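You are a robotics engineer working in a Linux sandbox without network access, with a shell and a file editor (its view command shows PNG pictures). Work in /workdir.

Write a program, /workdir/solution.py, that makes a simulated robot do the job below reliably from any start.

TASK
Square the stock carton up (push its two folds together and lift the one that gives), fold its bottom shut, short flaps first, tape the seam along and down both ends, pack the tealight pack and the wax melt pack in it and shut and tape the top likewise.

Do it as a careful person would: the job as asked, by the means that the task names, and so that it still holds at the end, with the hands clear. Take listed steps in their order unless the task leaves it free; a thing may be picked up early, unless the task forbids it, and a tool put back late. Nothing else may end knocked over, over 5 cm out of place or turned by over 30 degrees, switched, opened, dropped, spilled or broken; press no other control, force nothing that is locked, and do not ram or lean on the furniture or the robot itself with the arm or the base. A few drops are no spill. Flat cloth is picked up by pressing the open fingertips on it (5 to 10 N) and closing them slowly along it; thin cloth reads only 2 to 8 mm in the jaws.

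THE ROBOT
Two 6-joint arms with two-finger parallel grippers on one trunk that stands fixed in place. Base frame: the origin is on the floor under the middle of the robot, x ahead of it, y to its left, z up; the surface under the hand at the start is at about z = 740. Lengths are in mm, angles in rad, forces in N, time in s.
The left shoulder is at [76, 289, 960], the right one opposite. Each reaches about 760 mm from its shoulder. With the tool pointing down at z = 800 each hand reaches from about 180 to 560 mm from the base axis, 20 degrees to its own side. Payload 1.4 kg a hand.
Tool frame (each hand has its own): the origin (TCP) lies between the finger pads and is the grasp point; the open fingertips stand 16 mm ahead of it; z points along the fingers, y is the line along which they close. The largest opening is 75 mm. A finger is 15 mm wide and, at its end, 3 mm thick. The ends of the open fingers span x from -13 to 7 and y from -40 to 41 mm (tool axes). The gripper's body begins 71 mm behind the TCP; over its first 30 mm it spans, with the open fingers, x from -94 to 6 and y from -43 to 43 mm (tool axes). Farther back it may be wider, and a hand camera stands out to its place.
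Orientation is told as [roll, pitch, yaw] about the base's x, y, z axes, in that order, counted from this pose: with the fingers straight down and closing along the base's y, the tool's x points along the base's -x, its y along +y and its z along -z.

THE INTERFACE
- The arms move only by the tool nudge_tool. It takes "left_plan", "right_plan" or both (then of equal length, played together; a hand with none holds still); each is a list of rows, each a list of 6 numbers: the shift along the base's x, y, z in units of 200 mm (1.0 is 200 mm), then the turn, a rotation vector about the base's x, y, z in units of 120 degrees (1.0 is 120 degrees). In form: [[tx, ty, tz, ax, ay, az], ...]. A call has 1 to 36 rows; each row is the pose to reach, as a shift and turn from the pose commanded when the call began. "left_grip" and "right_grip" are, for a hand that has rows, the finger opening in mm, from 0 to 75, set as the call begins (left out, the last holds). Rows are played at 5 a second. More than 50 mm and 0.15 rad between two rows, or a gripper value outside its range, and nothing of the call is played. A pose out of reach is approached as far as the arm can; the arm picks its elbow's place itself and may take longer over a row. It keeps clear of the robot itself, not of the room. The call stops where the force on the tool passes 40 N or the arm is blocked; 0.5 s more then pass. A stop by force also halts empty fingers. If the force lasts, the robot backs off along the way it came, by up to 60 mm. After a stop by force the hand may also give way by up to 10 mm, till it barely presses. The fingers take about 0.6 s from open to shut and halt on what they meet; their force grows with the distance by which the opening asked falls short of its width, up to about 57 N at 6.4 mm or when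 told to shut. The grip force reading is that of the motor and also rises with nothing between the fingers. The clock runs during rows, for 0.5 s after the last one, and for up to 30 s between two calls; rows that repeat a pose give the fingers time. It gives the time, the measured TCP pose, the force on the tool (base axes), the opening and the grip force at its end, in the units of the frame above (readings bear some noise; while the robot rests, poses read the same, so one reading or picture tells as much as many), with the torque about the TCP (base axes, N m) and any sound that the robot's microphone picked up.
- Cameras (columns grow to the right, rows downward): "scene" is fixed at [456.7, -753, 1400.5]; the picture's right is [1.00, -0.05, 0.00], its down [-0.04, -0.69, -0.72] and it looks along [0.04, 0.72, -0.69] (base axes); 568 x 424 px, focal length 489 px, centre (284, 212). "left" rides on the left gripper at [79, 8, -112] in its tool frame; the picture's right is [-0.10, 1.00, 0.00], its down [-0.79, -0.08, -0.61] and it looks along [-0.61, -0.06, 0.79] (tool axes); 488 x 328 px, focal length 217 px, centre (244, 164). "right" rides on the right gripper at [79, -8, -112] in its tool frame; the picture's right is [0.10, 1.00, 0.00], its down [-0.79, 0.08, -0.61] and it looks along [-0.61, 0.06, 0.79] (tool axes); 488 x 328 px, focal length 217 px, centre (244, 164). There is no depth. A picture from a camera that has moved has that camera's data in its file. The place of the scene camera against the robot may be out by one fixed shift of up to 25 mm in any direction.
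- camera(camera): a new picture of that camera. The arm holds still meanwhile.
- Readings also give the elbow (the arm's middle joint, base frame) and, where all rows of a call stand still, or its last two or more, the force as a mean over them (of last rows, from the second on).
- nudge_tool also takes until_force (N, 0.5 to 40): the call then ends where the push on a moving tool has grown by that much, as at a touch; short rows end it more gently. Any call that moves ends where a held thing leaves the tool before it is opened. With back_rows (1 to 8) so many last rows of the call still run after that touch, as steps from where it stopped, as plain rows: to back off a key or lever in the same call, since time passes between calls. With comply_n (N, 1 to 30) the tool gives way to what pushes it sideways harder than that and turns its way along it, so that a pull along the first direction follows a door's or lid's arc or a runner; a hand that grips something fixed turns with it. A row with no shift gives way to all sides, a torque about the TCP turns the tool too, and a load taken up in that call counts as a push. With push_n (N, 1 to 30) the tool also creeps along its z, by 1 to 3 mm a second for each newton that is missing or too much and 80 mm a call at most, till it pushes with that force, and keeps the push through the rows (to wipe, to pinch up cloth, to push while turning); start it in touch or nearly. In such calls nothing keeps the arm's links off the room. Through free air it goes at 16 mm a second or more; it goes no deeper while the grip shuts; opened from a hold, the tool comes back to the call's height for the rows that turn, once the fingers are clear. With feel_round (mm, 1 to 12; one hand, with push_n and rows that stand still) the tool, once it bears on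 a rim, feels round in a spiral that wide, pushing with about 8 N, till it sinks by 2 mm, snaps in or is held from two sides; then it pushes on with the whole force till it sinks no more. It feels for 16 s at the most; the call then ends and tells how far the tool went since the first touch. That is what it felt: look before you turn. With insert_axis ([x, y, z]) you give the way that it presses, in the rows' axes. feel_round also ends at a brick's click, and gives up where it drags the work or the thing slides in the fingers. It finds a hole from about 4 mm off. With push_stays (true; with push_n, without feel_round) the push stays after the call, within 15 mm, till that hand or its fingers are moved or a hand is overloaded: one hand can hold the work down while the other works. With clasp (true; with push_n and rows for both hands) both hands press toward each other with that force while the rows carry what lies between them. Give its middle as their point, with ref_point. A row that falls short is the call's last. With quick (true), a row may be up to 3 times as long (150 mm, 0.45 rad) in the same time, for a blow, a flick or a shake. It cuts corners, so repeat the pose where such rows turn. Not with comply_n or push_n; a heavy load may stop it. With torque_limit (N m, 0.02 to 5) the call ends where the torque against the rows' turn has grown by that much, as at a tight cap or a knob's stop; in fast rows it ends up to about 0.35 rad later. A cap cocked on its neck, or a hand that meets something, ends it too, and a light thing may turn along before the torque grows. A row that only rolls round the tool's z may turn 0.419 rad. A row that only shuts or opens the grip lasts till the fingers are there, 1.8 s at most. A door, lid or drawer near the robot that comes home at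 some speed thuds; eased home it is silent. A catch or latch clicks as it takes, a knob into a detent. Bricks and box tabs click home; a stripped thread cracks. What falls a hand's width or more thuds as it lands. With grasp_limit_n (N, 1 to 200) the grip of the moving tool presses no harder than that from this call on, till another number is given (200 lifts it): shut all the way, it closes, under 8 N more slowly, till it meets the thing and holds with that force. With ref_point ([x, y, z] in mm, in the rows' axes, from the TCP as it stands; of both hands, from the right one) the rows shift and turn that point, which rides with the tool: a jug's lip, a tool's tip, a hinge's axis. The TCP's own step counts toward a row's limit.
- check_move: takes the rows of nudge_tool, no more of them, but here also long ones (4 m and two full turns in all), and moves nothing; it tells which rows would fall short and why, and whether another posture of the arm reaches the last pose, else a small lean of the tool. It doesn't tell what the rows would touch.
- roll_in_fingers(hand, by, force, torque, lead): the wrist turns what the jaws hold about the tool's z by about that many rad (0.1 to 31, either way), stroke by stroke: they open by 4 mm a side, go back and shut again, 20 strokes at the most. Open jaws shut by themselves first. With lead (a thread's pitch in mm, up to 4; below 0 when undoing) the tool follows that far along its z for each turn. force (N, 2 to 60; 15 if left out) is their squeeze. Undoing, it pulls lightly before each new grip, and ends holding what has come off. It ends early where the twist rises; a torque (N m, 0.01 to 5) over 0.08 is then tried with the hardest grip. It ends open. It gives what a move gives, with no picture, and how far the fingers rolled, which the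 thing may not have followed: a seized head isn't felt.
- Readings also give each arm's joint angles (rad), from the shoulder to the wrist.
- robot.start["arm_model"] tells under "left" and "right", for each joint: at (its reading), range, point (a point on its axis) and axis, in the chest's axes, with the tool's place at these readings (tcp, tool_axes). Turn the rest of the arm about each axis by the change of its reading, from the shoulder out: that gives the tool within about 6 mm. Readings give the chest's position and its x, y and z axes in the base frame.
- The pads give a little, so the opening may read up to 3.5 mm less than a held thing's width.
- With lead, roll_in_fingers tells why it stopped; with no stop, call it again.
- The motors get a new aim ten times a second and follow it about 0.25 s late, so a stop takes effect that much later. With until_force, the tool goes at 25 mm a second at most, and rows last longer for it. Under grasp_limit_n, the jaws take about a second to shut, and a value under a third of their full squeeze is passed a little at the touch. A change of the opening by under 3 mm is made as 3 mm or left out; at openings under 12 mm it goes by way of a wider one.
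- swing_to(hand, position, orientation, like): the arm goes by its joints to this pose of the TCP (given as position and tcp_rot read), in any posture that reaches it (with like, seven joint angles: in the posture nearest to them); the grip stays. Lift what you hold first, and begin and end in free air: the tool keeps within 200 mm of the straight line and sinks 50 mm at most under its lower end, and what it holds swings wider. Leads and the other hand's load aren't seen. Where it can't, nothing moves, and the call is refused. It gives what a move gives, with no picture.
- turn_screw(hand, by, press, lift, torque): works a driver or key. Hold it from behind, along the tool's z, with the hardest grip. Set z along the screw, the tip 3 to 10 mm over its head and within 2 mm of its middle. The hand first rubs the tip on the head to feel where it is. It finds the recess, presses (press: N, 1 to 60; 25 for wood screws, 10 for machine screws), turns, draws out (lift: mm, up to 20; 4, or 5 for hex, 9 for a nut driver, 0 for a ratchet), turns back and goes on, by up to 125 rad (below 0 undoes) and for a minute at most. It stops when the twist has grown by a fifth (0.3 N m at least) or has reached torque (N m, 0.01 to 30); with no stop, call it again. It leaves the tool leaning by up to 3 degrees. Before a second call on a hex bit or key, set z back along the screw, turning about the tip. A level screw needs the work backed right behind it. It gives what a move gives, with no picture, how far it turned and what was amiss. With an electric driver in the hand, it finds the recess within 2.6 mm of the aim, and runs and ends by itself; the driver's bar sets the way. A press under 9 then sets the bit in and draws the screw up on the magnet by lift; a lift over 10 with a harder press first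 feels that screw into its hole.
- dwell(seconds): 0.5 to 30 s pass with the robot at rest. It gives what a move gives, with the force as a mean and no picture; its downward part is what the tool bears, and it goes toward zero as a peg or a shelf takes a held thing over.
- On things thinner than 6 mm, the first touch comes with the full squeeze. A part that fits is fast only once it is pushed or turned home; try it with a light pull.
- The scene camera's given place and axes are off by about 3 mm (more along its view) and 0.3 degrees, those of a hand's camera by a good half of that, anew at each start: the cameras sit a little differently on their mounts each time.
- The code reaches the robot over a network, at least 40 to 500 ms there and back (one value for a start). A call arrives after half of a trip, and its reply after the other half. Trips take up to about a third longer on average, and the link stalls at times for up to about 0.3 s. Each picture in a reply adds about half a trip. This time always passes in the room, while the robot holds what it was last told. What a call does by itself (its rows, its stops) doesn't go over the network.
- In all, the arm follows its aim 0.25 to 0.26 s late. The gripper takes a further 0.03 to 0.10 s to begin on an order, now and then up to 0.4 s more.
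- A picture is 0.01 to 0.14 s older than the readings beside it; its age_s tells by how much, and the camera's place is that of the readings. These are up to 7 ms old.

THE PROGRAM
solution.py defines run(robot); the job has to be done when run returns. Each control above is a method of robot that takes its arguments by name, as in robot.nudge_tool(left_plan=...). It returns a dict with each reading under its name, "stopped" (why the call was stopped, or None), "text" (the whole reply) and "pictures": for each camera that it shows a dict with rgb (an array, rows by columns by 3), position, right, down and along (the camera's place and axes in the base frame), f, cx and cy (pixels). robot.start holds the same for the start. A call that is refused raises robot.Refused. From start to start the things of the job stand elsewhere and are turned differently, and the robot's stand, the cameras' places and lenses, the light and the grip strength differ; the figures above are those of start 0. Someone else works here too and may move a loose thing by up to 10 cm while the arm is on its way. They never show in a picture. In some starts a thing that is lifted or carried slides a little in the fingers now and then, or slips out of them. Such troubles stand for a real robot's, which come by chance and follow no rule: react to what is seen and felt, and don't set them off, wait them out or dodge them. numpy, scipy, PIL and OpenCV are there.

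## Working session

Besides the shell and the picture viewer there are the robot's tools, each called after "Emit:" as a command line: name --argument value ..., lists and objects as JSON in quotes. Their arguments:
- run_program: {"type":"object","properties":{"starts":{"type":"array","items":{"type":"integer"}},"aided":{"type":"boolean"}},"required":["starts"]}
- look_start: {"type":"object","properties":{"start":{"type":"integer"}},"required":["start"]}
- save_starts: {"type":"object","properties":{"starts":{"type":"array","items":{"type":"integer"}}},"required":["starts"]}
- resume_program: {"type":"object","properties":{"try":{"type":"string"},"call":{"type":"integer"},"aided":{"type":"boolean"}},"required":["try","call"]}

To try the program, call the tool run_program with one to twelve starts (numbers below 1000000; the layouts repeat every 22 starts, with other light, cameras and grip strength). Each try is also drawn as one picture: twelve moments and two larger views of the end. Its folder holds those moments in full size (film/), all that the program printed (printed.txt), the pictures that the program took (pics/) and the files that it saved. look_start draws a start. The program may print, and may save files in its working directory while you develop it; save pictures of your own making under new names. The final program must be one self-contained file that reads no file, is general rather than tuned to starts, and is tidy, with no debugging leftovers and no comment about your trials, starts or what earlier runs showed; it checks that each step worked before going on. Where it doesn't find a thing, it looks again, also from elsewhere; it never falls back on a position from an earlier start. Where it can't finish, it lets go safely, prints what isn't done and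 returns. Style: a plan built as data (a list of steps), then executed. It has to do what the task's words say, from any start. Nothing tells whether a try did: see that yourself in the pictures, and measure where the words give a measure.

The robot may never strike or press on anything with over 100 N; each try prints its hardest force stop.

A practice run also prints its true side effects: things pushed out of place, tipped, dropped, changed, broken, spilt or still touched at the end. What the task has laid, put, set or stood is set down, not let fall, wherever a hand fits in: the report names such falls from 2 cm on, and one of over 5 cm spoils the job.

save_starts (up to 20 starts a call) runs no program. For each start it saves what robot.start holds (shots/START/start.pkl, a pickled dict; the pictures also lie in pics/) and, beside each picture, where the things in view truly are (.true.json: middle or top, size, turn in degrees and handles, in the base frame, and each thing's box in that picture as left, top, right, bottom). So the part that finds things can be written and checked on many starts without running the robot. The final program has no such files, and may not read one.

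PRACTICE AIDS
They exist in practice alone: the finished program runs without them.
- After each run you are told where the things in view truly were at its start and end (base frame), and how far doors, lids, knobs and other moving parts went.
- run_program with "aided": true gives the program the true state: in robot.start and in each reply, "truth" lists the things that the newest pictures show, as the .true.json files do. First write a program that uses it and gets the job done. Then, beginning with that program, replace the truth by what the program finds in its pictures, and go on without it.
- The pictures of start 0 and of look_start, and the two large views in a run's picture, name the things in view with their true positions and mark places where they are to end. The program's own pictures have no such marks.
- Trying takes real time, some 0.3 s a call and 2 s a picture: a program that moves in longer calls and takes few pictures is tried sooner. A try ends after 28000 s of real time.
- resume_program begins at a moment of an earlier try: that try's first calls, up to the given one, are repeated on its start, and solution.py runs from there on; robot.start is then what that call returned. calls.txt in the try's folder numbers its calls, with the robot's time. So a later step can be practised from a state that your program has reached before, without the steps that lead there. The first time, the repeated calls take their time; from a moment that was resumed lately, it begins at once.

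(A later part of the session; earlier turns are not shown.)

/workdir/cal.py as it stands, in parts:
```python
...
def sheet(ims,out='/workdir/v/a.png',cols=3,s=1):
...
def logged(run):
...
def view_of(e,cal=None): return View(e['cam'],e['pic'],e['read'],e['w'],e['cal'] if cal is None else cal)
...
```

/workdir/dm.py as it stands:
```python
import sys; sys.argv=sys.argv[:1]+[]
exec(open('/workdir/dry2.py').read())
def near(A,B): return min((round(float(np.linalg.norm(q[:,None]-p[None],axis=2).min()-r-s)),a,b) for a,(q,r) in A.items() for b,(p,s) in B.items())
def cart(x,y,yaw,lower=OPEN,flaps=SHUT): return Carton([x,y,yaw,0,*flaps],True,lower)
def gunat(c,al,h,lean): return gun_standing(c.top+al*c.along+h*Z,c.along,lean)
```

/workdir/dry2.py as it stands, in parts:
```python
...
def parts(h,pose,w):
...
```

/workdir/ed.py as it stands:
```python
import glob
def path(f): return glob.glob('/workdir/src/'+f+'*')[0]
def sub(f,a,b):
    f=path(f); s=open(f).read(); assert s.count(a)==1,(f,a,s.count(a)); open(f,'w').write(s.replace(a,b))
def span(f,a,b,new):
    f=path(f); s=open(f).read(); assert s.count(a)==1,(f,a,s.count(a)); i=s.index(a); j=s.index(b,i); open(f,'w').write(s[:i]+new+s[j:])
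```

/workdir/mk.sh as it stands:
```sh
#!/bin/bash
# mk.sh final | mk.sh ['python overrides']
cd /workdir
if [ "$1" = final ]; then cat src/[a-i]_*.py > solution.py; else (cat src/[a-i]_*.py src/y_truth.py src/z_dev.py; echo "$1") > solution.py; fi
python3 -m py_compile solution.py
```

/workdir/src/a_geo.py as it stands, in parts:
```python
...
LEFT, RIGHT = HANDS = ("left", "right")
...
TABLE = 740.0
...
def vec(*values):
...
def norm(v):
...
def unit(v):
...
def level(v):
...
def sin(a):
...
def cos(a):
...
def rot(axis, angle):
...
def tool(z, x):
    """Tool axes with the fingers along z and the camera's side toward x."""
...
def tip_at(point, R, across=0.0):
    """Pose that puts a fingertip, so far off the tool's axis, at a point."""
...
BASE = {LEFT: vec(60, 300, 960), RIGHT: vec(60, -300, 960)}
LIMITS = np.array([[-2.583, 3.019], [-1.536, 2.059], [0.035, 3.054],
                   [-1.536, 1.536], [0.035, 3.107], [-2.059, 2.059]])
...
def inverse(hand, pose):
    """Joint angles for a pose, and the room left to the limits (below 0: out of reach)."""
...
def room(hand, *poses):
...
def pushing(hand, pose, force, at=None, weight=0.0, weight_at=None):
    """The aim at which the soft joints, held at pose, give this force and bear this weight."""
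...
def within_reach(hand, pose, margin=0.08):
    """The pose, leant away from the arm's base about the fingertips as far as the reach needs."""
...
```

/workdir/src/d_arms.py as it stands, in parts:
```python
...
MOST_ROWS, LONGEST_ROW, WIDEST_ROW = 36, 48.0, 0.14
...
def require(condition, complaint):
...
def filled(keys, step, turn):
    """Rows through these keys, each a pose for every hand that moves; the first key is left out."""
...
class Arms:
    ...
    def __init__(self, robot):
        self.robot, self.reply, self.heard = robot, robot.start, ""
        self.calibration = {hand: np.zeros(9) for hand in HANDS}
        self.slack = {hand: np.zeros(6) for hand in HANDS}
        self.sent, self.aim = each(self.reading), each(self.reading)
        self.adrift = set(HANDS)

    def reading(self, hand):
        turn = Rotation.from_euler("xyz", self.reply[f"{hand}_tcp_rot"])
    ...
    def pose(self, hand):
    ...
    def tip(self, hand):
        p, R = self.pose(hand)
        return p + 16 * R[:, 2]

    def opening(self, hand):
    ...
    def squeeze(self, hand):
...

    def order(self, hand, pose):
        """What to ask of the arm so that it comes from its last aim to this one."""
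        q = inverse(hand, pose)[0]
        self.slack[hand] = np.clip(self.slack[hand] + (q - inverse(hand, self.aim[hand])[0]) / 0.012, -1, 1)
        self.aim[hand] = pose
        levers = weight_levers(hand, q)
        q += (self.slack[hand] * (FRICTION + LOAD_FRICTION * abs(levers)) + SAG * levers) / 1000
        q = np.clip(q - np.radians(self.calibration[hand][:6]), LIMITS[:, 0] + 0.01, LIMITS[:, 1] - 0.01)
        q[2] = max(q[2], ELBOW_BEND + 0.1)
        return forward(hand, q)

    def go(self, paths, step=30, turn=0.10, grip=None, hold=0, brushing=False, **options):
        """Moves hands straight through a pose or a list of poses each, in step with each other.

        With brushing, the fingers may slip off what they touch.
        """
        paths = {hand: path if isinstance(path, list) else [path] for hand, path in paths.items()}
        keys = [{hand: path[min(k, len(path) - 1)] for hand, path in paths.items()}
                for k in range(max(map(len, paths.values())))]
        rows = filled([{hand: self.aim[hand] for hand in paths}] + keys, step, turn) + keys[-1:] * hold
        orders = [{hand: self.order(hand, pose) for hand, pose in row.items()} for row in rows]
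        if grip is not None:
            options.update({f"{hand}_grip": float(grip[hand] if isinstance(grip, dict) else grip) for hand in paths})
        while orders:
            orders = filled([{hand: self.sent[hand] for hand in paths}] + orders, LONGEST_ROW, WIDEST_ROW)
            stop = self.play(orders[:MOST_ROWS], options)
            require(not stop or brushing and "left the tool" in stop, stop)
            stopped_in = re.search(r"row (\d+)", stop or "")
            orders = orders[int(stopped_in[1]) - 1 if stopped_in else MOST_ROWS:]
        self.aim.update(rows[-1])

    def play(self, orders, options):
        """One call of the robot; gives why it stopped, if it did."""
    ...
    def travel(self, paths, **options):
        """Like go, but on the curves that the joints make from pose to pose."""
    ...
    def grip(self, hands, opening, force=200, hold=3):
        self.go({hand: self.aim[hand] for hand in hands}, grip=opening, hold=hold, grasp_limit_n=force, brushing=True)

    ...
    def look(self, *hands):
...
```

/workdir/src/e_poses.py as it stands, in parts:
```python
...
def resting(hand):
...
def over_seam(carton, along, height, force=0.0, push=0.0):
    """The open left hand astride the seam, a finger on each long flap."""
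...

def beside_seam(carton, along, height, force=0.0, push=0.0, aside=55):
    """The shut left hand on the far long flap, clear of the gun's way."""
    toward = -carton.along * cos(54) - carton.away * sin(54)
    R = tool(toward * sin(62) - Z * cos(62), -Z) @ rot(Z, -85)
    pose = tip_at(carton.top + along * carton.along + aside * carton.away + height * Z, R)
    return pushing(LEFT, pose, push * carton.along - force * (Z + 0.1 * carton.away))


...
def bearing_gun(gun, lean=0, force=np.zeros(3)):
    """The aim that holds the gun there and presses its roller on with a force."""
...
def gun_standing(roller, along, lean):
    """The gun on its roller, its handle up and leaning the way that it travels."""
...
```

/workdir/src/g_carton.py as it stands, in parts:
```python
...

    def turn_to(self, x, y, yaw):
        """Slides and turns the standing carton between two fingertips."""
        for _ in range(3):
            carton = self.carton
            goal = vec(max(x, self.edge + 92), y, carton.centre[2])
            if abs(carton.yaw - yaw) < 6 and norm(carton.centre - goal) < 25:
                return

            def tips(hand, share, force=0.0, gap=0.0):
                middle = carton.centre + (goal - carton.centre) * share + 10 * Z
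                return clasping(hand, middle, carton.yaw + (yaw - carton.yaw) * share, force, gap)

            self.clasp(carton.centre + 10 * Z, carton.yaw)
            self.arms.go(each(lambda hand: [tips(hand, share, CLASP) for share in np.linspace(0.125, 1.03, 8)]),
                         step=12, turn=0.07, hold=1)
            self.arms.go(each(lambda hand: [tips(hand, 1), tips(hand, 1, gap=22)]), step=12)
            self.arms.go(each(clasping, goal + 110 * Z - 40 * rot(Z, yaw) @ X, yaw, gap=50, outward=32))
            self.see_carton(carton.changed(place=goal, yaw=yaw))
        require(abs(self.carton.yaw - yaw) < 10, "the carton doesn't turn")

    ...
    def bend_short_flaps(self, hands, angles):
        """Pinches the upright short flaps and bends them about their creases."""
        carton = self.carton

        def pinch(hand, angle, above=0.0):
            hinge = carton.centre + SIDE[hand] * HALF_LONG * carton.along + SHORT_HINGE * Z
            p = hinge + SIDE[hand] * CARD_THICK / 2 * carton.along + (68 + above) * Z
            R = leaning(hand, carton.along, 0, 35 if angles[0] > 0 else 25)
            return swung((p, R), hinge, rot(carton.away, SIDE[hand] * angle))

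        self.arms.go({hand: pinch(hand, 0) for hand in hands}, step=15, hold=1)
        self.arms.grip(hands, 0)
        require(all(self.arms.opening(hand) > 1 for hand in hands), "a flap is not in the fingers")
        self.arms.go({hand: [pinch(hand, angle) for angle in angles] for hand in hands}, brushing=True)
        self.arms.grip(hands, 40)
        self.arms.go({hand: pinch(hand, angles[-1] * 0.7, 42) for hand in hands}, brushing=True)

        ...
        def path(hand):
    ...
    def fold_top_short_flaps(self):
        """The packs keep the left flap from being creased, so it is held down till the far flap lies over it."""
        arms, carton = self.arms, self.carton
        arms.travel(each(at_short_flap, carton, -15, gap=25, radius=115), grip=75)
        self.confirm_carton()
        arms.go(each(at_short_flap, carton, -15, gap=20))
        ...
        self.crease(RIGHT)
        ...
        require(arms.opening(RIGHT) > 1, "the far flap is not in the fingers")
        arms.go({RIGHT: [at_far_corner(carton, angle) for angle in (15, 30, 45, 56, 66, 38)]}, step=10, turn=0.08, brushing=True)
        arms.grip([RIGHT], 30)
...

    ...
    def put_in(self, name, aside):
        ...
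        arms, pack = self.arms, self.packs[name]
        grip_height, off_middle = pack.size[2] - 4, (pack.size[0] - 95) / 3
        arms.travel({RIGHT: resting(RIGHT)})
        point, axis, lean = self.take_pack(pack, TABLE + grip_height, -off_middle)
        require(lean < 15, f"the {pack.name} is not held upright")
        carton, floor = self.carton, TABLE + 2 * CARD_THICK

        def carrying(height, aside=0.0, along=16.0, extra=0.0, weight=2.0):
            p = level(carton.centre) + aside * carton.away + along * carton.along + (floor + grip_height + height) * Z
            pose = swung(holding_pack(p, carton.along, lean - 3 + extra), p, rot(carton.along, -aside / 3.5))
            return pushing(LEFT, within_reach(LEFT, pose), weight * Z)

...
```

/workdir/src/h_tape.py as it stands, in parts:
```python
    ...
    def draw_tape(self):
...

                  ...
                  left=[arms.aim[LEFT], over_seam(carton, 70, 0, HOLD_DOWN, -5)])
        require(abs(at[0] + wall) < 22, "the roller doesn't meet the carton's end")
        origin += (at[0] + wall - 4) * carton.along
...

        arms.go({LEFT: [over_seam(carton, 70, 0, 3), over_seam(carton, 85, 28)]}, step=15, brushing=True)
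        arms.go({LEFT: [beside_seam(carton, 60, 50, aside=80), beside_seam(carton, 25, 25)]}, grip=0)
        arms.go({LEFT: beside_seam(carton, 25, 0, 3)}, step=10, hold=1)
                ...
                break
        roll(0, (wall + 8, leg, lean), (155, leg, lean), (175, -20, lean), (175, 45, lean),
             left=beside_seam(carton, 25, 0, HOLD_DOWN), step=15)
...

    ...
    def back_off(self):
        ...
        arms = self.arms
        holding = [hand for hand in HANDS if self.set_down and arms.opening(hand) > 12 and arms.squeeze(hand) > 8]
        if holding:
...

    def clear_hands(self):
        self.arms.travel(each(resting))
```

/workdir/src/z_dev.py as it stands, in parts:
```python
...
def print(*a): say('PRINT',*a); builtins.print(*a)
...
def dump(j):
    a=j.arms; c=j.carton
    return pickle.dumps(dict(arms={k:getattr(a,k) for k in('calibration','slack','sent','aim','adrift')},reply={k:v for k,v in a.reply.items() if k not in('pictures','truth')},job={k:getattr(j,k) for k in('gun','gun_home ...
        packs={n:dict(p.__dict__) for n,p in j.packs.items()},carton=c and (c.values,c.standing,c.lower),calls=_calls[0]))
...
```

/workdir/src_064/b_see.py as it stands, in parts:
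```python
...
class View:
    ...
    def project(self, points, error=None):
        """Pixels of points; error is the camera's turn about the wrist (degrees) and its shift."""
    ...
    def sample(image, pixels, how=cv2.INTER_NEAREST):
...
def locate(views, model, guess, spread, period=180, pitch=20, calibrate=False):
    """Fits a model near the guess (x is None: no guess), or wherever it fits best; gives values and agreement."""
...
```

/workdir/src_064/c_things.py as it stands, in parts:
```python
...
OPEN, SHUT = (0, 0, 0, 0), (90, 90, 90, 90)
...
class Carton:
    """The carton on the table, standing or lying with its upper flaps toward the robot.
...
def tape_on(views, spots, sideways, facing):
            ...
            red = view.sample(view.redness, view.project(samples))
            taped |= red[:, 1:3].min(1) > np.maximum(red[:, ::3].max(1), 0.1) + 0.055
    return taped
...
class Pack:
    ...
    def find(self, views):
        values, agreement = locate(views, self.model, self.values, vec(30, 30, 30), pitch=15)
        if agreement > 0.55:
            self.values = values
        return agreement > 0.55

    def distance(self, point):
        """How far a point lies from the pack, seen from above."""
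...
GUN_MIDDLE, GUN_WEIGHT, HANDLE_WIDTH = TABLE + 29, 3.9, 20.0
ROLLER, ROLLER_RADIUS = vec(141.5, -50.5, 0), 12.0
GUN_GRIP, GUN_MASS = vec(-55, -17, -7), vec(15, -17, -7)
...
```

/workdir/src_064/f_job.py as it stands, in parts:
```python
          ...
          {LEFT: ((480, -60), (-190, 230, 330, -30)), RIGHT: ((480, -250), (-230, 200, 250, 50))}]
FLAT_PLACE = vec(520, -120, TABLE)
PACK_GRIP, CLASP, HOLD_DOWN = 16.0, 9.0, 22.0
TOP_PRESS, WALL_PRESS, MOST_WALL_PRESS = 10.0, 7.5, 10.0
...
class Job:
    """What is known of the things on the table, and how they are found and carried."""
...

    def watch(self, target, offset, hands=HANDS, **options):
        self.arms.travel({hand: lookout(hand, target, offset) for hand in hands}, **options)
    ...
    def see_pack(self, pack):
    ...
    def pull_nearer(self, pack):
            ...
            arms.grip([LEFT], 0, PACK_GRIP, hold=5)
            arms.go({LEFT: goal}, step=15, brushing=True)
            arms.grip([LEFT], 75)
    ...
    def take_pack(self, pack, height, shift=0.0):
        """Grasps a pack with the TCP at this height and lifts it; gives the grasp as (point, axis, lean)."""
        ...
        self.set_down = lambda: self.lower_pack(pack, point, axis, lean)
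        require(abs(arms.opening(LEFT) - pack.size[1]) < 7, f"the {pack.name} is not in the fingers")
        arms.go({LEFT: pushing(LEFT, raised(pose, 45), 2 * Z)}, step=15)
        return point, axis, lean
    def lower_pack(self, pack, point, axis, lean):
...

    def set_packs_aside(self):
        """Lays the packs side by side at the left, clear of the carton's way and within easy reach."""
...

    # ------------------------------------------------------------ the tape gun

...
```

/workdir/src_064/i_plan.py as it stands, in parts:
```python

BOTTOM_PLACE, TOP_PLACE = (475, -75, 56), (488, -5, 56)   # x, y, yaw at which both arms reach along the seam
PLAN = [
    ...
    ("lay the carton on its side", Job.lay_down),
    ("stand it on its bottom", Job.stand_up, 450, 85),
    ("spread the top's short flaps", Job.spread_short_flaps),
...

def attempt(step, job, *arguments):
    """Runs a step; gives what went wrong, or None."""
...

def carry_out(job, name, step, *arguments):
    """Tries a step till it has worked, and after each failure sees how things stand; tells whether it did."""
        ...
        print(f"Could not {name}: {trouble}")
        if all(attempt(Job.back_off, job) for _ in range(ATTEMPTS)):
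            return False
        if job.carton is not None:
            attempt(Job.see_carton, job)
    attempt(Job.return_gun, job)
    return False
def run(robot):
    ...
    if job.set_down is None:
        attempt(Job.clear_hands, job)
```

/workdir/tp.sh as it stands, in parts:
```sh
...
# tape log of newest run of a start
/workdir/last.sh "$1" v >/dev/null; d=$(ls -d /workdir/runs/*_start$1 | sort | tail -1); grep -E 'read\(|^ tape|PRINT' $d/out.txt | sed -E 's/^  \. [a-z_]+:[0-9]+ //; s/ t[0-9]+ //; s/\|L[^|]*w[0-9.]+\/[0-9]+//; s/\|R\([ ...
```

```bash
cd /workdir && cat > /tmp/t.py <<'EOF'
exec(open('/workdir/dm.py').read())
def ev(c,aside=55,al=25,HD=22):
    L=beside_seam(c,al,0,HD,aside=aside)
    def G(a,h,l,push=0,press=0): return bearing_gun(gun_standing(c.top+a*c.along+h*Z,c.along,l),0,push*c.along-press*Z)
    far=[G(90,12,45,0,10),G(110,12,52,0,10),G(128,11,54),G(141,-20,55),G(135,-54,55,-7.5),G(135,-54,39,-4.5),G(185,-20,39),G(185,45,39)]
    early=[G(-170,70,-5),G(-150,0,-8),G(-125,-54,-8,7.5),G(-125,-10,-8,7.5),G(-100,12,0,0,10),G(-25,12,10,0,10)]
    Ls=[beside_seam(c,al,0,2,aside=aside),beside_seam(c,al,40,aside=aside),beside_seam(c,85,80,aside=110)]
    gap=min([near(parts(LEFT,L,0),parts(RIGHT,g,22)) for g in far]+[near(parts(LEFT,l,0),parts(RIGHT,far[-1],22)) for l in Ls])
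    def worst(h,P):
        q,m=min((inverse(h,p) for p in P),key=lambda r:r[1]); j=np.argmin(np.r_[q-LIMITS[:,0],LIMITS[:,1]-q]); return '%d%s'%(100*m,'s' if min((q-LIMITS[:,0]).min(),(LIMITS[:,1]-q).min())>m else 'q%d'%(j%6))
    return gap[0],worst(LEFT,[L,beside_seam(c,al,0,HD,4)]),worst(LEFT,Ls+[beside_seam(c,60,50,aside=80)]),worst(LEFT,[over_seam(c,70,100),over_seam(c,70,0,22,-5)]),worst(RIGHT,early),worst(RIGHT,far)
for lower,P in ((OPEN,[(475,-75,56),(490,-75,53)]),(SHUT,[(x,y,a) for x in(470,490) for y in(-5,-30,-55) for a in(54,60)])):
  for p in P: print(p,*ev(cart(*p,lower)))
EOF
python3 /tmp/t.py
```

```text
(475, -75, 56) 90 79q4 49q4 88q3 15s 42q3
(490, -75, 53) 73 50s 28s 83s 13s 43q3
(470, -5, 54) 54 77q4 45q4 79q2 58q4 20q3
(470, -5, 60) 81 78q4 46q4 80q2 39s 9q3
(470, -30, 54) 64 77q4 45q4 85q2 53q4 13q3
(470, -30, 60) 91 79q4 48q4 87q2 40s 3q3
(470, -55, 54) 73 78q4 46q4 93q2 48q4 7q3
(470, -55, 60) 101 80q4 50q4 95q2 39q4 -3q3
(490, -5, 54) 47 71s 39q3 86q2 45s 20q3
(490, -5, 60) 75 78q4 46q4 86q2 21s 9q3
(490, -30, 54) 58 72s 45q4 92q2 46s 14q3
(490, -30, 60) 85 79q4 48q4 94q2 22s 3q3
(490, -55, 54) 70 72s 46q4 100q2 46s 7q3
(490, -55, 60) 96 80q4 50q4 102q2 23s -3q3
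```

```bash
cd /workdir && cat > /tmp/t.py <<'EOF'
exec(open('/workdir/dm.py').read())
import itertools as it
def BS(c,al,h,F=0,push=0,aside=55,az=54,tilt=62):
    toward=-c.along*cos(az)-c.away*sin(az); R=tool(toward*sin(tilt)-Z*cos(tilt),-Z)@rot(Z,-85)
    return pushing(LEFT,tip_at(c.top+al*c.along+aside*c.away+h*Z,R),push*c.along-F*(Z+0.1*c.away))
def ev(c,az,tilt,al,aside,beta,up):
    k=dict(az=az,tilt=tilt); L=BS(c,al,0,22,0,aside,**k)
    def G(a,h,l,push=0,press=0):
        p,R=gun_standing(c.top+a*c.along+h*Z,c.along,l); pose=(p+R@GUN_GRIP,tool(sin(beta)*R[:,0]-cos(beta)*R[:,2],R[:,0]))
        return pushing(RIGHT,pose,push*c.along-press*Z,p+R@ROLLER,GUN_WEIGHT,p+R@GUN_MASS)
    far=[G(110,12,52,0,10),G(128,11,54),G(141,-20,55),G(135,-54,55,-7.5),G(165,-20,min(39,up+10)),G(165,45,up)]
    early=[G(-170,70,-5),G(-125,-54,-8,7.5)]
    Ls=[BS(c,al,0,2,0,aside,**k),BS(c,al,40,0,0,aside+20,**k)]; PL=parts(LEFT,L,0)
    g=[near(PL,parts(RIGHT,g,22))[0] for g in far]+[near(parts(LEFT,l,0),parts(RIGHT,far[-1],22))[0] for l in Ls]
    return g,round(100*room(LEFT,L,*Ls)),round(100*room(RIGHT,*early)),round(100*room(RIGHT,*far))
c=cart(485,-25,56,SHUT)
for P in [(54,62,25,55,0,39),(54,62,25,55,0,15),(54,62,0,55,0,15),(54,62,25,65,0,15),(68,62,25,55,0,15),(68,55,25,55,0,15),(80,55,25,55,0,15),(54,70,25,55,0,15),(54,50,25,55,0,15),(54,62,25,55,12,15),(54,62,25,55,20,15)]: print(P,*ev(c,*P))
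EOF
python3 /tmp/t.py
```

```text
(54, 62, 25, 55, 0, 39) [118, 78, 89, 113, 79, 71, 73, 83] 50 43 12
(54, 62, 25, 55, 0, 15) [118, 78, 89, 113, 84, 116, 111, 117] 50 43 12
(54, 62, 0, 55, 0, 15) [110, 71, 80, 106, 78, 118, 109, 114] 42 43 12
(54, 62, 25, 65, 0, 15) [123, 83, 92, 118, 89, 122, 116, 123] 49 43 12
(68, 62, 25, 55, 0, 15) [95, 74, 74, 93, 90, 149, 132, 153] 0 43 12
(68, 55, 25, 55, 0, 15) [91, 67, 68, 90, 82, 140, 122, 139] 0 43 12
(80, 55, 25, 55, 0, 15) [78, 83, 69, 71, 106, 174, 148, 138] -24 43 12
(54, 70, 25, 55, 0, 15) [118, 83, 91, 114, 89, 124, 120, 126] 36 43 12
(54, 50, 25, 55, 0, 15) [115, 69, 82, 102, 71, 104, 95, 102] 44 43 12
(54, 62, 25, 55, 12, 15) [114, 78, 90, 119, 79, 113, 108, 114] 50 5 47
(54, 62, 25, 55, 20, 15) [111, 79, 91, 122, 78, 111, 106, 111] 50 0 67
```

```bash
cd /workdir && awk '/^== 16/,/^PRINT Not/' runs/065_start7/out.txt | grep -E 'read\(|^ tape|PRINT|slip|hold_down' | sed -E 's/^  \. [a-z_]+:[0-9]+ //; s/ t[0-9]+ //; s/\|L[^|]*w[0-9.]+\/[0-9]+//; s/\|R\([^)]*\)//; s/heard: //; s/ w2[0-9.]+\/[0-9]+//; s/ a88.*90\/90//' | cut -c1-130 | awk 'NR<14 || (NR>33 && NR<48)'; grep -n 'carton #' runs/065_start7/out.txt | tail -9 | cut -c1-110
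```

```text
c371 box(493,1)57 a88 98/89/48/48 
c373 box(493,1)57 a88 98/89/61/61 
c374 box(493,1)57 
 slip #107 (2,0,-1) q0.76 TRUE centre (7,9,-3) handle (-87,-10,-4) tilt 89
c383 e(-2,1,-41) F(2,0,-1) read(-146,2,0)-9 true(-159,-4,-6)-8 tilt90 box(494,1)57 
c384 e(-3,1,-43) F(2,-0,-3) read(-140,1,-54)-9 true(-155,-3,-61)-8 tilt89 box(494,1)57 
c385 e(29,-30,-9) F(5,-4,-3)  read(-105,-1,-54)-12 true(-125,-2,-60)-10 tilt89 box(494,1)57 rip
c386 e(35,-36,-7) F(14,-3,-5) read(-102,0,-29)-10 true(-125,-4,-37)-8 tilt90 box(494,1)57 snap, rip
c387 e(37,-34,-10) F(5,-5,-7) read(-102,2,-9)-10 true(-126,-2,-19)-7 tilt89 box(494,1)57 rip
c388 e(-0,0,-44) F(7,1,-3)  read(-87,2,22)-3 true(-100,-1,15)-2 tilt89 box(494,1)57 
c389 e(7,2,46) F(5,-0,6) read(-85,3,12)-1 true(-99,-0,10)-0 tilt90 box(494,1)57 rip
c390 e(13,-3,51) F(5,-1,5) read(-73,1,13)5 true(-90,-2,9)6 tilt90 box(494,1)57 
c391 e(15,-2,54) F(7,1,4) read(-42,1,13)8 true(-58,-1,10)9 tilt90 box(494,1)57 rip
 tape [1.0, 1.0, 0.5] []
PRINT Could not tape the top: the tape doesn't cover the seam and both ends
c452 box(491,6)54 
c454 box(491,6)54 
c455 box(491,6)54 
 slip #126 (2,1,-1) q0.75 TRUE centre (6,8,-2) handle (-87,-10,-3) tilt 89
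c463 e(-2,0,-45) F(2,-0,-0) read(-145,3,-2)-9 true(-159,-5,-8)-9 tilt90 box(490,6)54 
c464 e(-5,-0,-42) F(-4,-1,-0) read(-139,4,-51)-10 true(-153,-4,-57)-9 tilt90 box(491,6)54 
c465 e(26,-31,-11) F(4,-4,-2)  read(-104,2,-54)-12 true(-126,-2,-60)-10 tilt89 box(491,6)54 rip
PRINT Could not tape the top: the roller doesn't meet the carton's end
c466 e(5,-3,-42) F(-5,0,-8) read(-145,1,66)-12 true(-144,2,58)-11 tilt89 snap
c467 e(4,-2,-46) F(13,2,-1) read(-169,-2,65)-6 true(-168,-4,57)-5 tilt88 
 slip #127 (1,5,2) q0.78 TRUE centre (11,3,3) handle (-82,-18,3) tilt 1
 slip #132 (3,2,1) q0.82 TRUE centre (9,3,-1) handle (-85,-16,1) tilt 2
387: carton #111 see_ q0.95 (485,80,794) yaw 53 skew -4 (89,92,90,91) TRUE (481,81,792) yaw 56 up (0,-0,100) a
389: carton #113 conf q0.70 (493,72,794) yaw 54 skew -2 (87,91,66,93) TRUE (481,81,792) yaw 56 up (0,-0,100) a
396: carton #115 see_ q0.96 (480,-10,794) yaw 4 skew -3 (88,90,91,89) TRUE (478,-8,792) yaw 6 up (0,-0,100) a 
398: carton #117 see_ q0.95 (480,-10,794) yaw 4 skew -2 (88,90,93,89) TRUE (478,-8,792) yaw 6 up (0,-0,100) a 
406: carton #119 see_ q0.98 (480,-11,794) yaw 4 skew -3 (87,90,95,95) TRUE (478,-8,792) yaw 6 up (0,-0,100) a 
409: carton #121 conf q0.92 (478,-8,794) yaw 3 skew -2 (88,89,92,91) TRUE (478,-8,792) yaw 6 up (0,-0,100) a 8
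416: carton #123 see_ q0.96 (493,4,794) yaw 52 skew -2 (85,89,82,96) TRUE (491,6,792) yaw 54 up (0,-0,100) a 8
418: carton #124 conf q1.00 (493,8,794) yaw 53 skew -0 (83,83,86,87) TRUE (491,6,792) yaw 54 up (0,-0,100) a 8
443: carton #130 see_ q0.95 (507,-3,794) yaw 51 skew -2 (87,86,91,98) TRUE (506,-1,792) yaw 53 up (0,-0,100) a
```

```bash
cd /workdir && cat rect.py; python3 - <<'EOF'
from cal import *
L=logged('065_start7'); ims=[]
for k in (117,119):
    v=view_of(L[k]); c=Carton([478,-8,6,0,*SHUT],True,SHUT); p=v.project((c.top-113*c.along-30*Z)[None])[0].astype(int); print(L[k]['cam'],p)
    im=v.rgb.astype(np.uint8); x,y=np.clip(p[0]-80,0,328),np.clip(p[1]-60,0,208); ims.append(im[y:y+120,x:x+160][::-1,::-1])
sheet(ims,cols=2,s=3)
EOF
```

```text
"""rect.py RUN idx... : rectified top and end faces of the carton, from logged views (true pose)"""
import sys,pickle; A=sys.argv[1:]
exec(open('/workdir/dm.py').read())
L=pickle.load(open(f'/workdir/runs/{A[0]}/log.pkl','rb')); rows=[]
for k in map(int,A[1:]):
    e=L[k]; p=dict(e['pic']); p['rgb']=cv2.imdecode(p['rgb'],1); v=View(e['cam'],p,e['read'],e['w'],e['cal'])
    C=true_carton(e['truth']); low=SHUT if C['R'][2,2]>0 else OPEN
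    c=Carton([*C['c'][:2],wrap(C['yaw'],180),0,*SHUT],True,low); c=find_carton0([v],c)[0]
    s=np.arange(-200,200,0.5); t=np.arange(-85,85,0.5); a=np.clip(s,-113.5,113.5); d=abs(s-a)
    P=c.top+a[None,:,None]*c.along-d[None,:,None]*Z+t[:,None,None]*c.away
    im=v.sample(v.rgb,v.project(P),cv2.INTER_CUBIC); w=v.sample(v.redness*2.5,v.project(P),cv2.INTER_LINEAR)
    im=np.clip(im,0,255).astype(np.uint8)[...,::-1]; w=cv2.cvtColor(np.clip(w*150,0,255).astype(np.uint8),cv2.COLOR_GRAY2BGR)
    rows.append(cv2.resize(np.hstack([im,w]),None,fx=0.8,fy=0.8))
cv2.imwrite('/workdir/v/a.png',np.vstack(rows))
right [189  78]
right [191  76]
```

View /workdir/v/a.png

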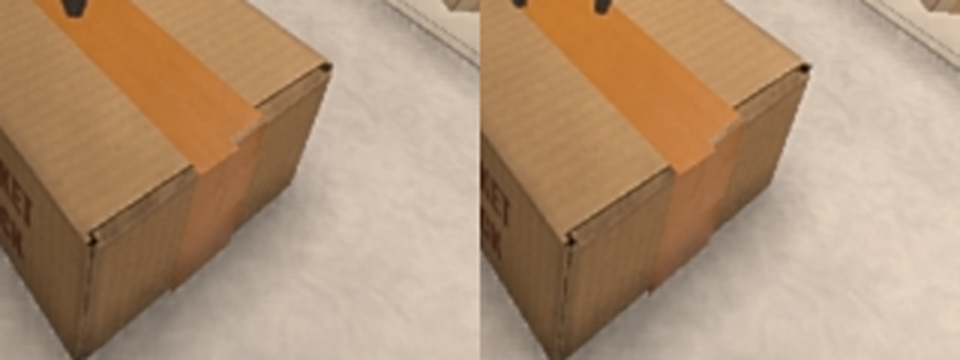

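```bash
cd /workdir && cat > tc.py <<'EOF'
from cal import *
def prof(run,ks,c):
    L=logged(run)
    for k in ks:
        v=view_of(L[k]); 
        for side in(1,-1):
            end=c.top+side*113.5*c.along-np.arange(8,100,8.)[:,None]*Z
            if unit(v.centre-end.mean(0))@(side*c.along)>0.15:
                r=v.sample(v.redness,v.project(end[:,None]+c.away*vec(-52,-9,9,52)[:,None]))
                print(k,side,'facing %.2f'%(unit(v.centre-end.mean(0))@(side*c.along)),'tape',(100*r[:,1:3].min(1)).round().astype(int),'card',(100*r[:,::3].max(1)).round().astype(int))
if __name__=='__main__': prof('065_start7',(116,117),Carton([480,-10,4,0,*SHUT],True,SHUT))
EOF
python3 tc.py; grep -c 'snap' runs/06[45]*/out.txt; grep -h -E 'draw_tape:14(29|30|31|32|33|34|35|36|37|38) |along_end' runs/06[45]*/out.txt | grep -E 'read\(-1[0-2][0-9],[-0-9]+,-[2-6]' | sed -E 's/.*true\(-?[0-9]+,-?[0-9]+,(-?[0-9]+)\).*90\/90 ?/\1/; s/heard://' | tr '\n' '|'
```

```text
116 1 facing 0.37 tape [33 33 32 33 32 32 33 32 31 28 28 20] card [19 20 19 21 19 20 20 19 20 20 16  5]
117 -1 facing 0.30 tape [29 29 26 25 25 25 26 26 22  5  3  0] card [20 20 21 20 20 20 19 20 20 15  4  0]
runs/064_start0/out.txt:5
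runs/064_start9/out.txt:4
runs/065_start1/out.txt:5
runs/065_start2/out.txt:3
runs/065_start5/out.txt:2
runs/065_start6/out.txt:4
runs/065_start7/out.txt:5
runs/065_start8/out.txt:1
-58|-36 rip|-11 rip|-54 rip, snap, rip|-37 snap, rip|-60|-39 rip|-58 rip|-41 snap, rip|-62|-40 rip|-54 rip, snap, rip|-37 snap, rip|-55|-38 rip|-50 rip|-40 rip|-59|-38 rip|-61 rip|-35 snap, rip|-60|-41 rip|-59 rip|-42 snap, rip|-66|-40 rip|-60 rip|-37 snap, rip|-60 rip|-67|-45 rip|
```

```bash
cd /workdir && f() { sed -E 's/^  \. //; s/ box\([^)]*\)[-0-9]+ a[0-9]+ [0-9\/-]+//; s/; the commanded.*//; s/ up \([^)]*\)//' | cut -c1-170; }; awk '/^== 12/,/^== end/' runs/065_start8/out.txt | grep -v -E 'back_off|see_carton' | f | head -32; echo; grep -B7 -A12 'Could not pack' runs/065_start5/out.txt | grep -v -E 'back_off|see_carton' | f; echo; grep -B5 -A9 'Could not set' runs/065_start5/out.txt | grep -v -E 'back_off|see_carton' | f
```

```text
== 12 pack the tealight pack call 248 t470 real 526 cpu 20
put_in:1362 c249 t474 |R(329,-300,1010) e(-1,0,-0) F(4,0,3) w39.5/0 
take_pack:972 c250 t477 |L(412,330,846) e(1,1,-0) F(0,0,2) w74.5/0 
 tealight pack #68 q1.00 (399,330,-0) TRUE (405,330,760) -180.0 tilt 0
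take_pack:981 c252 t479 |L(409,331,776) e(1,0,0) F(2,0,3) w74.5/0 
take_pack:983 c253 t483 |L(407,330,774) e(-1,0,-2) F(-2,-1,2) w45.2/14 
take_pack:986 c254 t485 |L(409,330,821) e(-1,0,-4) F(-0,-2,-4) w45.2/14 
put_in:1372 c255 t489 |L(468,325,960) e(0,0,0) F(2,0,1) w24.7/0 stopped in row 14 (left hand): the held thing left the tool
PRINT Could not pack the tealight pack: stopped in row 14 (left hand): the held thing left the tool
 carton #70 see_ q0.94 (453,91,794) yaw -4 skew -2 (-11,-11,4,3) TRUE (463,95,793) yaw -4 a 88 top -12/-12/1/1 bot 94/91/90/90
== 12 pack the tealight pack call 264 t499 real 543 cpu 20
put_in:1362 c265 t502 |R(330,-301,1010) e(0,-1,0) F(1,0,2) w54.7/0 
take_pack:972 c266 t506 |L(409,331,845) e(0,1,-1) F(0,-0,1) w74.9/0 
 tealight pack #71 q0.95 (468,312,-81) TRUE (474,314,760) 100.0 tilt 0
take_pack:972 c268 t511 |L(474,303,871) e(4,1,25) F(6,1,14) w74.5/0 
 tealight pack #72 q1.00 (467,309,-81) TRUE (474,314,760) 100.0 tilt 0
take_pack:981 c270 t513 |L(468,299,868) e(0,0,0) F(-2,1,5) w74.9/0 stopped in row 6 (left hand): the force on the tool passed its limit at 42 N (the readings are from aft
PRINT Could not pack the tealight pack: stopped in row 6 (left hand): the force on the tool passed its limit at 42 N (the readings are from after the stop)
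 carton #74 see_ q0.90 (453,91,794) yaw -5 skew -3 (-11,-12,4,3) TRUE (462,95,793) yaw -4 a 88 top -12/-12/1/1 bot 94/90/90/90
take_gun:1032 c280 t528 |R(391,-561,861) e(0,-3,-1) F(-4,6,-0) w59.7/0 
 gun #75 q0.80 (417,-504,49) TRUE (430,-496,769) 50.0 tilt 0
take_gun:1042 c282 t530 |R(392,-559,761) e(-2,-2,-1) F(-0,-1,2) w59.7/0 
take_gun:1043 c283 t531 |R(395,-552,760) e(-1,2,-3) F(1,-2,0) w59.7/0 
take_gun:1043 c284 t532 |R(393,-554,760) e(-2,4,-5) F(-2,4,0) w59.7/0 
take_gun:1044 c285 t534 |R(393,-556,761) e(-2,3,-4) F(-3,4,-1) w21.7/57 
take_gun:1047 c286 t535 |R(398,-558,797) e(-5,-2,-11) F(-1,1,-6) w21.7/58 
lay_gun:1058 c287 t538 |R(386,-576,810) e(-15,5,-16) F(6,-4,-5) w21.7/56 
 slip #76 (2,2,1) q0.83 TRUE centre (13,5,-1) handle (-80,-13,-1) tilt 1
lay_gun:1061 c289 t540 |R(384,-576,762) e(-3,-2,2) F(0,-1,4) w21.7/57 
lay_gun:1062 c290 t542 |R(383,-575,759) e(-4,-1,-1) F(1,0,2) w59.7/0 
lay_gun:1064 c291 t543 |R(386,-576,861) e(-2,-2,-1) F(-1,1,-3) w59.7/0 
 gun #77 q0.80 (436,-551,9) TRUE (449,-544,769) 10.0 tilt 0

== 13 pack the wax melt pack call 307 t628 real 643 cpu 21
put_in:1362 c308 t632 |R(330,-300,1009) e(-0,0,-1) F(5,1,4) w39.6/0 
take_pack:972 c309 t636 |L(407,332,843) e(-1,1,1) F(0,0,2) w75.0/0 
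 wax melt pack #85 q1.00 (406,332,1) TRUE (414,334,758) 1.0 tilt 0
take_pack:981 c311 t639 |L(405,332,772) e(-0,0,0) F(0,0,2) w75.0/0 
take_pack:983 c312 t642 |L(404,332,770) e(-1,0,-2) F(1,-2,1) w53.2/12 
take_pack:986 c313 t645 |L(407,332,821) e(0,0,0) F(-0,0,-0) w24.2/0 stopped in row 4 (left hand): the held thing left the tool
PRINT Could not pack the wax melt pack: stopped in row 4 (left hand): the held thing left the tool
 carton #87 see_ q0.92 (457,88,794) yaw -4 skew -3 (-10,-10,5,4) TRUE (468,89,793) yaw -3 a 88 top -12/-12/1/2 bot 90/90/90/90
== 13 pack the wax melt pack call 322 t656 real 661 cpu 22
put_in:1362 c323 t660 |R(329,-299,1009) e(-1,1,-1) F(4,2,3) w54.6/0 
take_pack:972 c324 t664 |L(406,332,842) e(0,0,-0) F(-0,-1,2) w75.0/0 
 wax melt pack #88 q1.00 (402,333,2) TRUE (411,335,758) 2.0 tilt 0
take_pack:981 c326 t666 |L(403,335,772) e(0,2,-0) F(-1,-0,2) w75.0/0 
take_pack:983 c327 t670 |L(402,335,769) e(-0,2,-3) F(1,-0,3) w53.2/11 

 tealight pack #8 q1.00 (486,259,87) TRUE (493,261,760) 87.0 tilt 0
take_pack:981 c18 t40 |L(505,255,789) e(19,-4,22) F(0,-1,8) w75.0/0 
take_pack:982 c19 t41 |L(503,256,787) e(37,-7,42) F(-1,-2,16) w75.0/0 
take_pack:982 c20 t42 |L(503,256,785) e(54,-10,60) F(-6,-2,23) w74.8/0 
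take_pack:983 c21 t49 |L(529,255,786) e(80,-11,60) F(2,-2,20) w11.0/12 
PRINT Could not set the packs aside: the tealight pack is not in the fingers
 carton #10 see_ q0.96 (514,-237,746) yaw 2 skew 88 (1,1,1,-1) TRUE (530,-234,746) yaw 3 a 2 top -/0/0/0 bot -0/0/0/0
== 1 set the packs aside call 28 t59 real 56 cpu 11
take_pack:972 c29 t64 |L(486,260,837) e(0,1,-0) F(-1,-0,1) w75.0/0 
 tealight pack #11 q0.98 (564,227,-81) TRUE (571,231,760) 100.0 tilt 0
```

```bash
cd /workdir && cat > /tmp/t.py <<'EOF'
import sys; sys.path.insert(0,'/workdir')
from cal import *
for d in sorted(glob.glob('/workdir/runs/06[45]*')):
    L=logged(d.split('/')[-1]); o=[]
    for e in L:
        if e['where'].startswith('confirm') and e['cam']=='left' and 40<e['w']<58:
            v=view_of(e); p,R=v.pose
            for t in e['truth'] or []:
                if 'pack' in t['name'] and t['centre'][2]>850: o.append((t['name'][:3],(R.T@(t['centre']-p)).round().astype(int).tolist(),t['tilt'],round(np.degrees(np.arccos(-R[2,2])))))
    print(d[-10:],o)
EOF
python3 /tmp/t.py; grep -B3 'Could not fold' runs/065_start2/out.txt | cut -c1-120
```

```text
064_start0 [('tea', [9, -1, 14], 12, 12), ('wax', [0, 0, 15], 11, 11)]
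064_start9 [('tea', [4, -5, 15], 11, 11), ('wax', [-3, -4, 14], 11, 11)]
065_start1 [('tea', [4, -5, 17], 11, 11), ('wax', [-6, -4, 14], 11, 11)]
065_start2 [('tea', [4, -7, 14], 10, 11), ('wax', [-6, -7, 14], 10, 11)]
065_start5 [('tea', [14, 9, 11], 12, 12), ('wax', [3, 9, 10], 11, 12)]
065_start6 [('tea', [8, 3, 15], 11, 12), ('wax', [-1, 3, 13], 10, 11)]
065_start7 [('tea', [14, -9, 18], 11, 12), ('wax', [3, -9, 16], 11, 12)]
065_start8 []
  . crease:1271 c127 t221 |R(419,-169,885) e(5,2,3) F(2,1,1) w33.6/3 box(425,-69)4 a86 146/1/0/0 brushed row 3 (right ha
  . crease:1271 c128 t223 |R(419,-171,884) e(3,-0,1) F(-1,-0,-1) w18.9/3 box(425,-66)4 a86 162/1/0/0 
  . fold_bottom_short_flaps:1298 c129 t224 |L(430,77,904) e(0,0,0) F(1,0,-1) w74.6/0 stopped in row 1 (right hand): the 
PRINT Could not fold the bottom's short flaps: stopped in row 1 (right hand): the held thing left the tool; the commande
```

```bash
cd /workdir && python3 - <<'EOF'
from ed import *
import re
# holding logic
sub('d','''        self.adrift = set(HANDS)

''','''        self.adrift, self.asked = set(HANDS), dict.fromkeys(HANDS, 75.0)

''')
sub('d','''    def order(self''','''    def holds(self, hand):
        return self.asked[hand] == 0 and self.opening(hand) > 1

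    def order(self''')
sub('d','hold=0, brushing=False, **options):','hold=0, may_slip=False, **options):')
sub('d','''        With brushing, the fingers may slip off what they touch.
''','''        It is trouble if they are stopped or, unless it may slip, lose what they hold.
''')
span('d','''        if grip is not None:''','''            stopped_in''','''        if grip is not None:
            self.asked.update(grip if isinstance(grip, dict) else dict.fromkeys(paths, grip))
            options.update({f"{hand}_grip": float(self.asked[hand]) for hand in paths})
        holding = [hand for hand in HANDS if self.holds(hand) and grip is None and not may_slip]
        while orders:
            orders = filled([{hand: self.sent[hand] for hand in paths}] + orders, LONGEST_ROW, WIDEST_ROW)
            stop = self.play(orders[:MOST_ROWS], options)
            require(not stop or "left the tool" in stop and not any(hand + " hand" in stop for hand in holding), stop)
''')
sub('d','grasp_limit_n=force, brushing=True)','grasp_limit_n=force)')
sub('d','''            p, R = self.pose(hand)
            if norm(pose[0] - p) > 2.5:''','''            p, R = self.pose(hand)
            require(norm(pose[0] - p) < 14, "something is in the fingers' way")
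            if norm(pose[0] - p) > 2.5:''')
sub('f','arms.go({LEFT: goal}, step=15, brushing=True)','arms.go({LEFT: goal}, step=15, may_slip=True)')
sub('g','for angle in angles] for hand in hands}, brushing=True)','for angle in angles] for hand in hands}, may_slip=True)')
sub('g','step=10, turn=0.08, brushing=True)','step=10, turn=0.08, may_slip=True)')
for f in 'fgh':
    s=open(path(f)).read(); s=s.replace(', brushing=True',''); open(path(f),'w').write(s)
sub('z',"('calibration','slack','sent','aim','adrift')","('calibration','slack','sent','aim','adrift','asked')")
# taping
sub('c','0.1) + 0.055','0.1) + 0.03')
sub('h','abs(at[0] + wall) < 22','abs(at[0] + wall) < 38')
sub('h','(155, leg, lean), (175, -20, lean), (175, 45, lean),','(155, leg, lean), (168, -20, 25), (168, 45, 12),')
s=open(path('h')).read(); s=s.replace('beside_seam(carton, 25,','beside_seam(carton, 32,'); open(path('h'),'w').write(s)
sub('e','push=0.0, aside=55)','push=0.0, aside=58)')
sub('i','(475, -75, 56), (488, -5, 56)','(475, -75, 56), (476, -32, 58)')
span('h','''        holding = [hand for hand in HANDS if self.set_down''','''    def clear_hands''','''        holding = [hand for hand in HANDS if self.set_down and arms.holds(hand) and arms.opening(hand) > 12]
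        trouble = holding and self.attempt(self.set_down)
        for hand in set(HANDS) - set(holding):
            p, R = arms.pose(hand)
            arms.go({hand: (p, R)}, grip=min(75, arms.opening(hand) + 15), hold=2, grasp_limit_n=200)
            arms.go({hand: [within_reach(hand, (p - 50 * R[:, 2] + up * Z, R)) for up in (10, 70)]}, step=20)
        require(not trouble, trouble)
        self.set_down = None

''')
sub('f','''    def watch(self''','''    def attempt(self, action, *arguments):
        """Gives what went wrong, or None."""
        try:
            action(*arguments)
        except (Trouble, self.arms.robot.Refused) as trouble:
            return str(trouble)
        return None

    def watch(self''')
span('i','def attempt(step','def carry_out','')
sub('i','attempt(step, job, *arguments)','job.attempt(step, job, *arguments)')
sub('i','attempt(Job.back_off, job)','job.attempt(job.back_off)')
sub('i','attempt(Job.see_carton, job)','job.attempt(job.see_carton)')
sub('i','attempt(Job.return_gun, job)','job.attempt(job.return_gun)')
sub('i','attempt(Job.clear_hands, job)','job.attempt(job.clear_hands)')
EOF
grep -n brushing src/*.py; grep -n -A3 'left the tool' runs/065_start8/out.txt | head -3 | cut -c1-90
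```

```text
239:  . put_in:1372 c255 t489 |L(468,325,960) e(0,0,0) F(2,0,1) w24.7/0 box(463,95)-4 a88 
240:PRINT Could not pack the tealight pack: stopped in row 14 (left hand): the held thing 
241-  . back_off:1516 c256 t490 |L(469,325,960) e(1,0,-0) F(-6,1,-1) w39.5/0 
```

```bash
cd /workdir && python3 - <<'EOF'
from ed import *
sub('d','return self.asked[hand] == 0 and self.opening(hand) > 1','return self.asked[hand] == 0 and self.opening(hand) > 1 and self.squeeze(hand) > 5')
sub('c','''        values, agreement = locate(views, self.model, self.values, vec(30, 30, 30), pitch=15)
        if agreement > 0.55:
            self.values = values
        return agreement > 0.55
''','''        """Looks for it as it lay, and then tipped over."""
        for _ in range(2):
            values, agreement = locate(views, self.model, self.values, vec(30, 30, 30), pitch=15)
            if agreement > 0.55:
                self.values = values
                return True
            self.tip_over()
        return False

    def tip_over(self):
        self.size = self.size[[0, 2, 1]]
''')
sub('f','''        require(abs(arms.opening(LEFT) - pack.size[1]) < 7, f"the {pack.name} is not in the fingers")
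''','''        if abs(arms.opening(LEFT) - pack.size[2]) < 3:
            pack.tip_over()
        require(abs(arms.opening(LEFT) - pack.size[1]) < 7, f"the {pack.name} is not in the fingers")
''')
span('f','    def set_packs_aside(self):','    # ------------------------------------------------------------ the tape gun','''    def set_aside(self, pack):
        """Lays a pack at the left, clear of the carton's way and within easy reach."""
        slots = [vec(max(self.edge + 85, 400), y, TABLE) for y in (420, 330)]
        if min(norm(level(pack.centre - slot)) for slot in slots) < 25 and abs(pack.axis @ X) > 0.95:
            return
        other = next(other for other in self.packs.values() if other is not pack)
        slot = max(slots, key=lambda slot: min(55, *(other.distance(slot + a * X) for a in (-60, 0, 60))))
        point, axis, lean = self.take_pack(pack, TABLE + 27)
        self.lower_pack(pack, slot - (point - pack.centre) @ axis * X + 27 * Z, -X, lean)
        pack.values = vec(*slot[:2], 0)
        if not pack.find(self.arms.look(LEFT)):
            self.see_pack(pack)
        require(norm(level(pack.centre - slot)) < 25, f"the {pack.name} is not where it was laid")

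    def set_packs_aside(self):
        for pack in sorted(self.packs.values(), key=lambda pack: norm(level(pack.centre - BASE[LEFT]))):
            self.set_aside(pack)

''')
sub('g','''        grip_height, off_middle = pack.size[2] - 4, (pack.size[0] - 95) / 3
        arms.travel({RIGHT: resting(RIGHT)})
''','''        arms.travel({RIGHT: resting(RIGHT)})
        self.see_pack(pack)
        if (pack.centre - self.carton.centre) @ self.carton.along < 190 + 65 * abs(pack.axis @ self.carton.along):
            self.turn_to(PACKING_PLACE[0], -70, 0)
        self.set_aside(pack)
        self.turn_to(*PACKING_PLACE, 0, leeway=2)
        grip_height, off_middle = pack.size[2] - 5, (pack.size[0] - 95) / 3
''')
sub('g','def turn_to(self, x, y, yaw):','def turn_to(self, x, y, yaw, leeway=1):')
sub('g','if abs(carton.yaw - yaw) < 6 and norm(carton.centre - goal) < 25:','if abs(carton.yaw - yaw) < 6 * leeway and norm(carton.centre - goal) < 25 * leeway:')
sub('i','Job.stand_up, 450, 85)','Job.stand_up, *PACKING_PLACE)')
sub('i','BOTTOM_PLACE, TOP_PLACE = (475, -75, 56), (476, -32, 58)   # x, y, yaw at which both arms reach along the seam\n','')
sub('f','FLAT_PLACE = vec(520, -120, TABLE)\n','FLAT_PLACE, PACKING_PLACE = vec(520, -120, TABLE), (450, 85)\nBOTTOM_PLACE, TOP_PLACE = (475, -75, 56), (476, -32, 58)   # x, y and yaw at which both arms reach along the seam\n')
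sub('f','PACK_GRIP, CLASP, HOLD_DOWN = 16.0','PACK_GRIP, CLASP, HOLD_DOWN = 28.0')
EOF
GAP=60 python3 dry2.py 9 4 | grep -v -E 'stand_up|fold_bot|crease|push_short|leave_sh|fold_top' | cut -c1-170; ./mk.sh "ATTEMPTS=3;TRUST_TAPE=False;RESUME=('065_start8',12)"
```

```text
9 14 sc:return pose[0] + shift, pose[1] {'r tip-carton': 10}
9 calls 303 rows 2691
4  1 pull_nearer:arms.go({LEFT: path[1:] + [moved(path[-1], 60 * Z - 15 * pat {'l reachspan': 3}
4 calls 318 rows 2855
```

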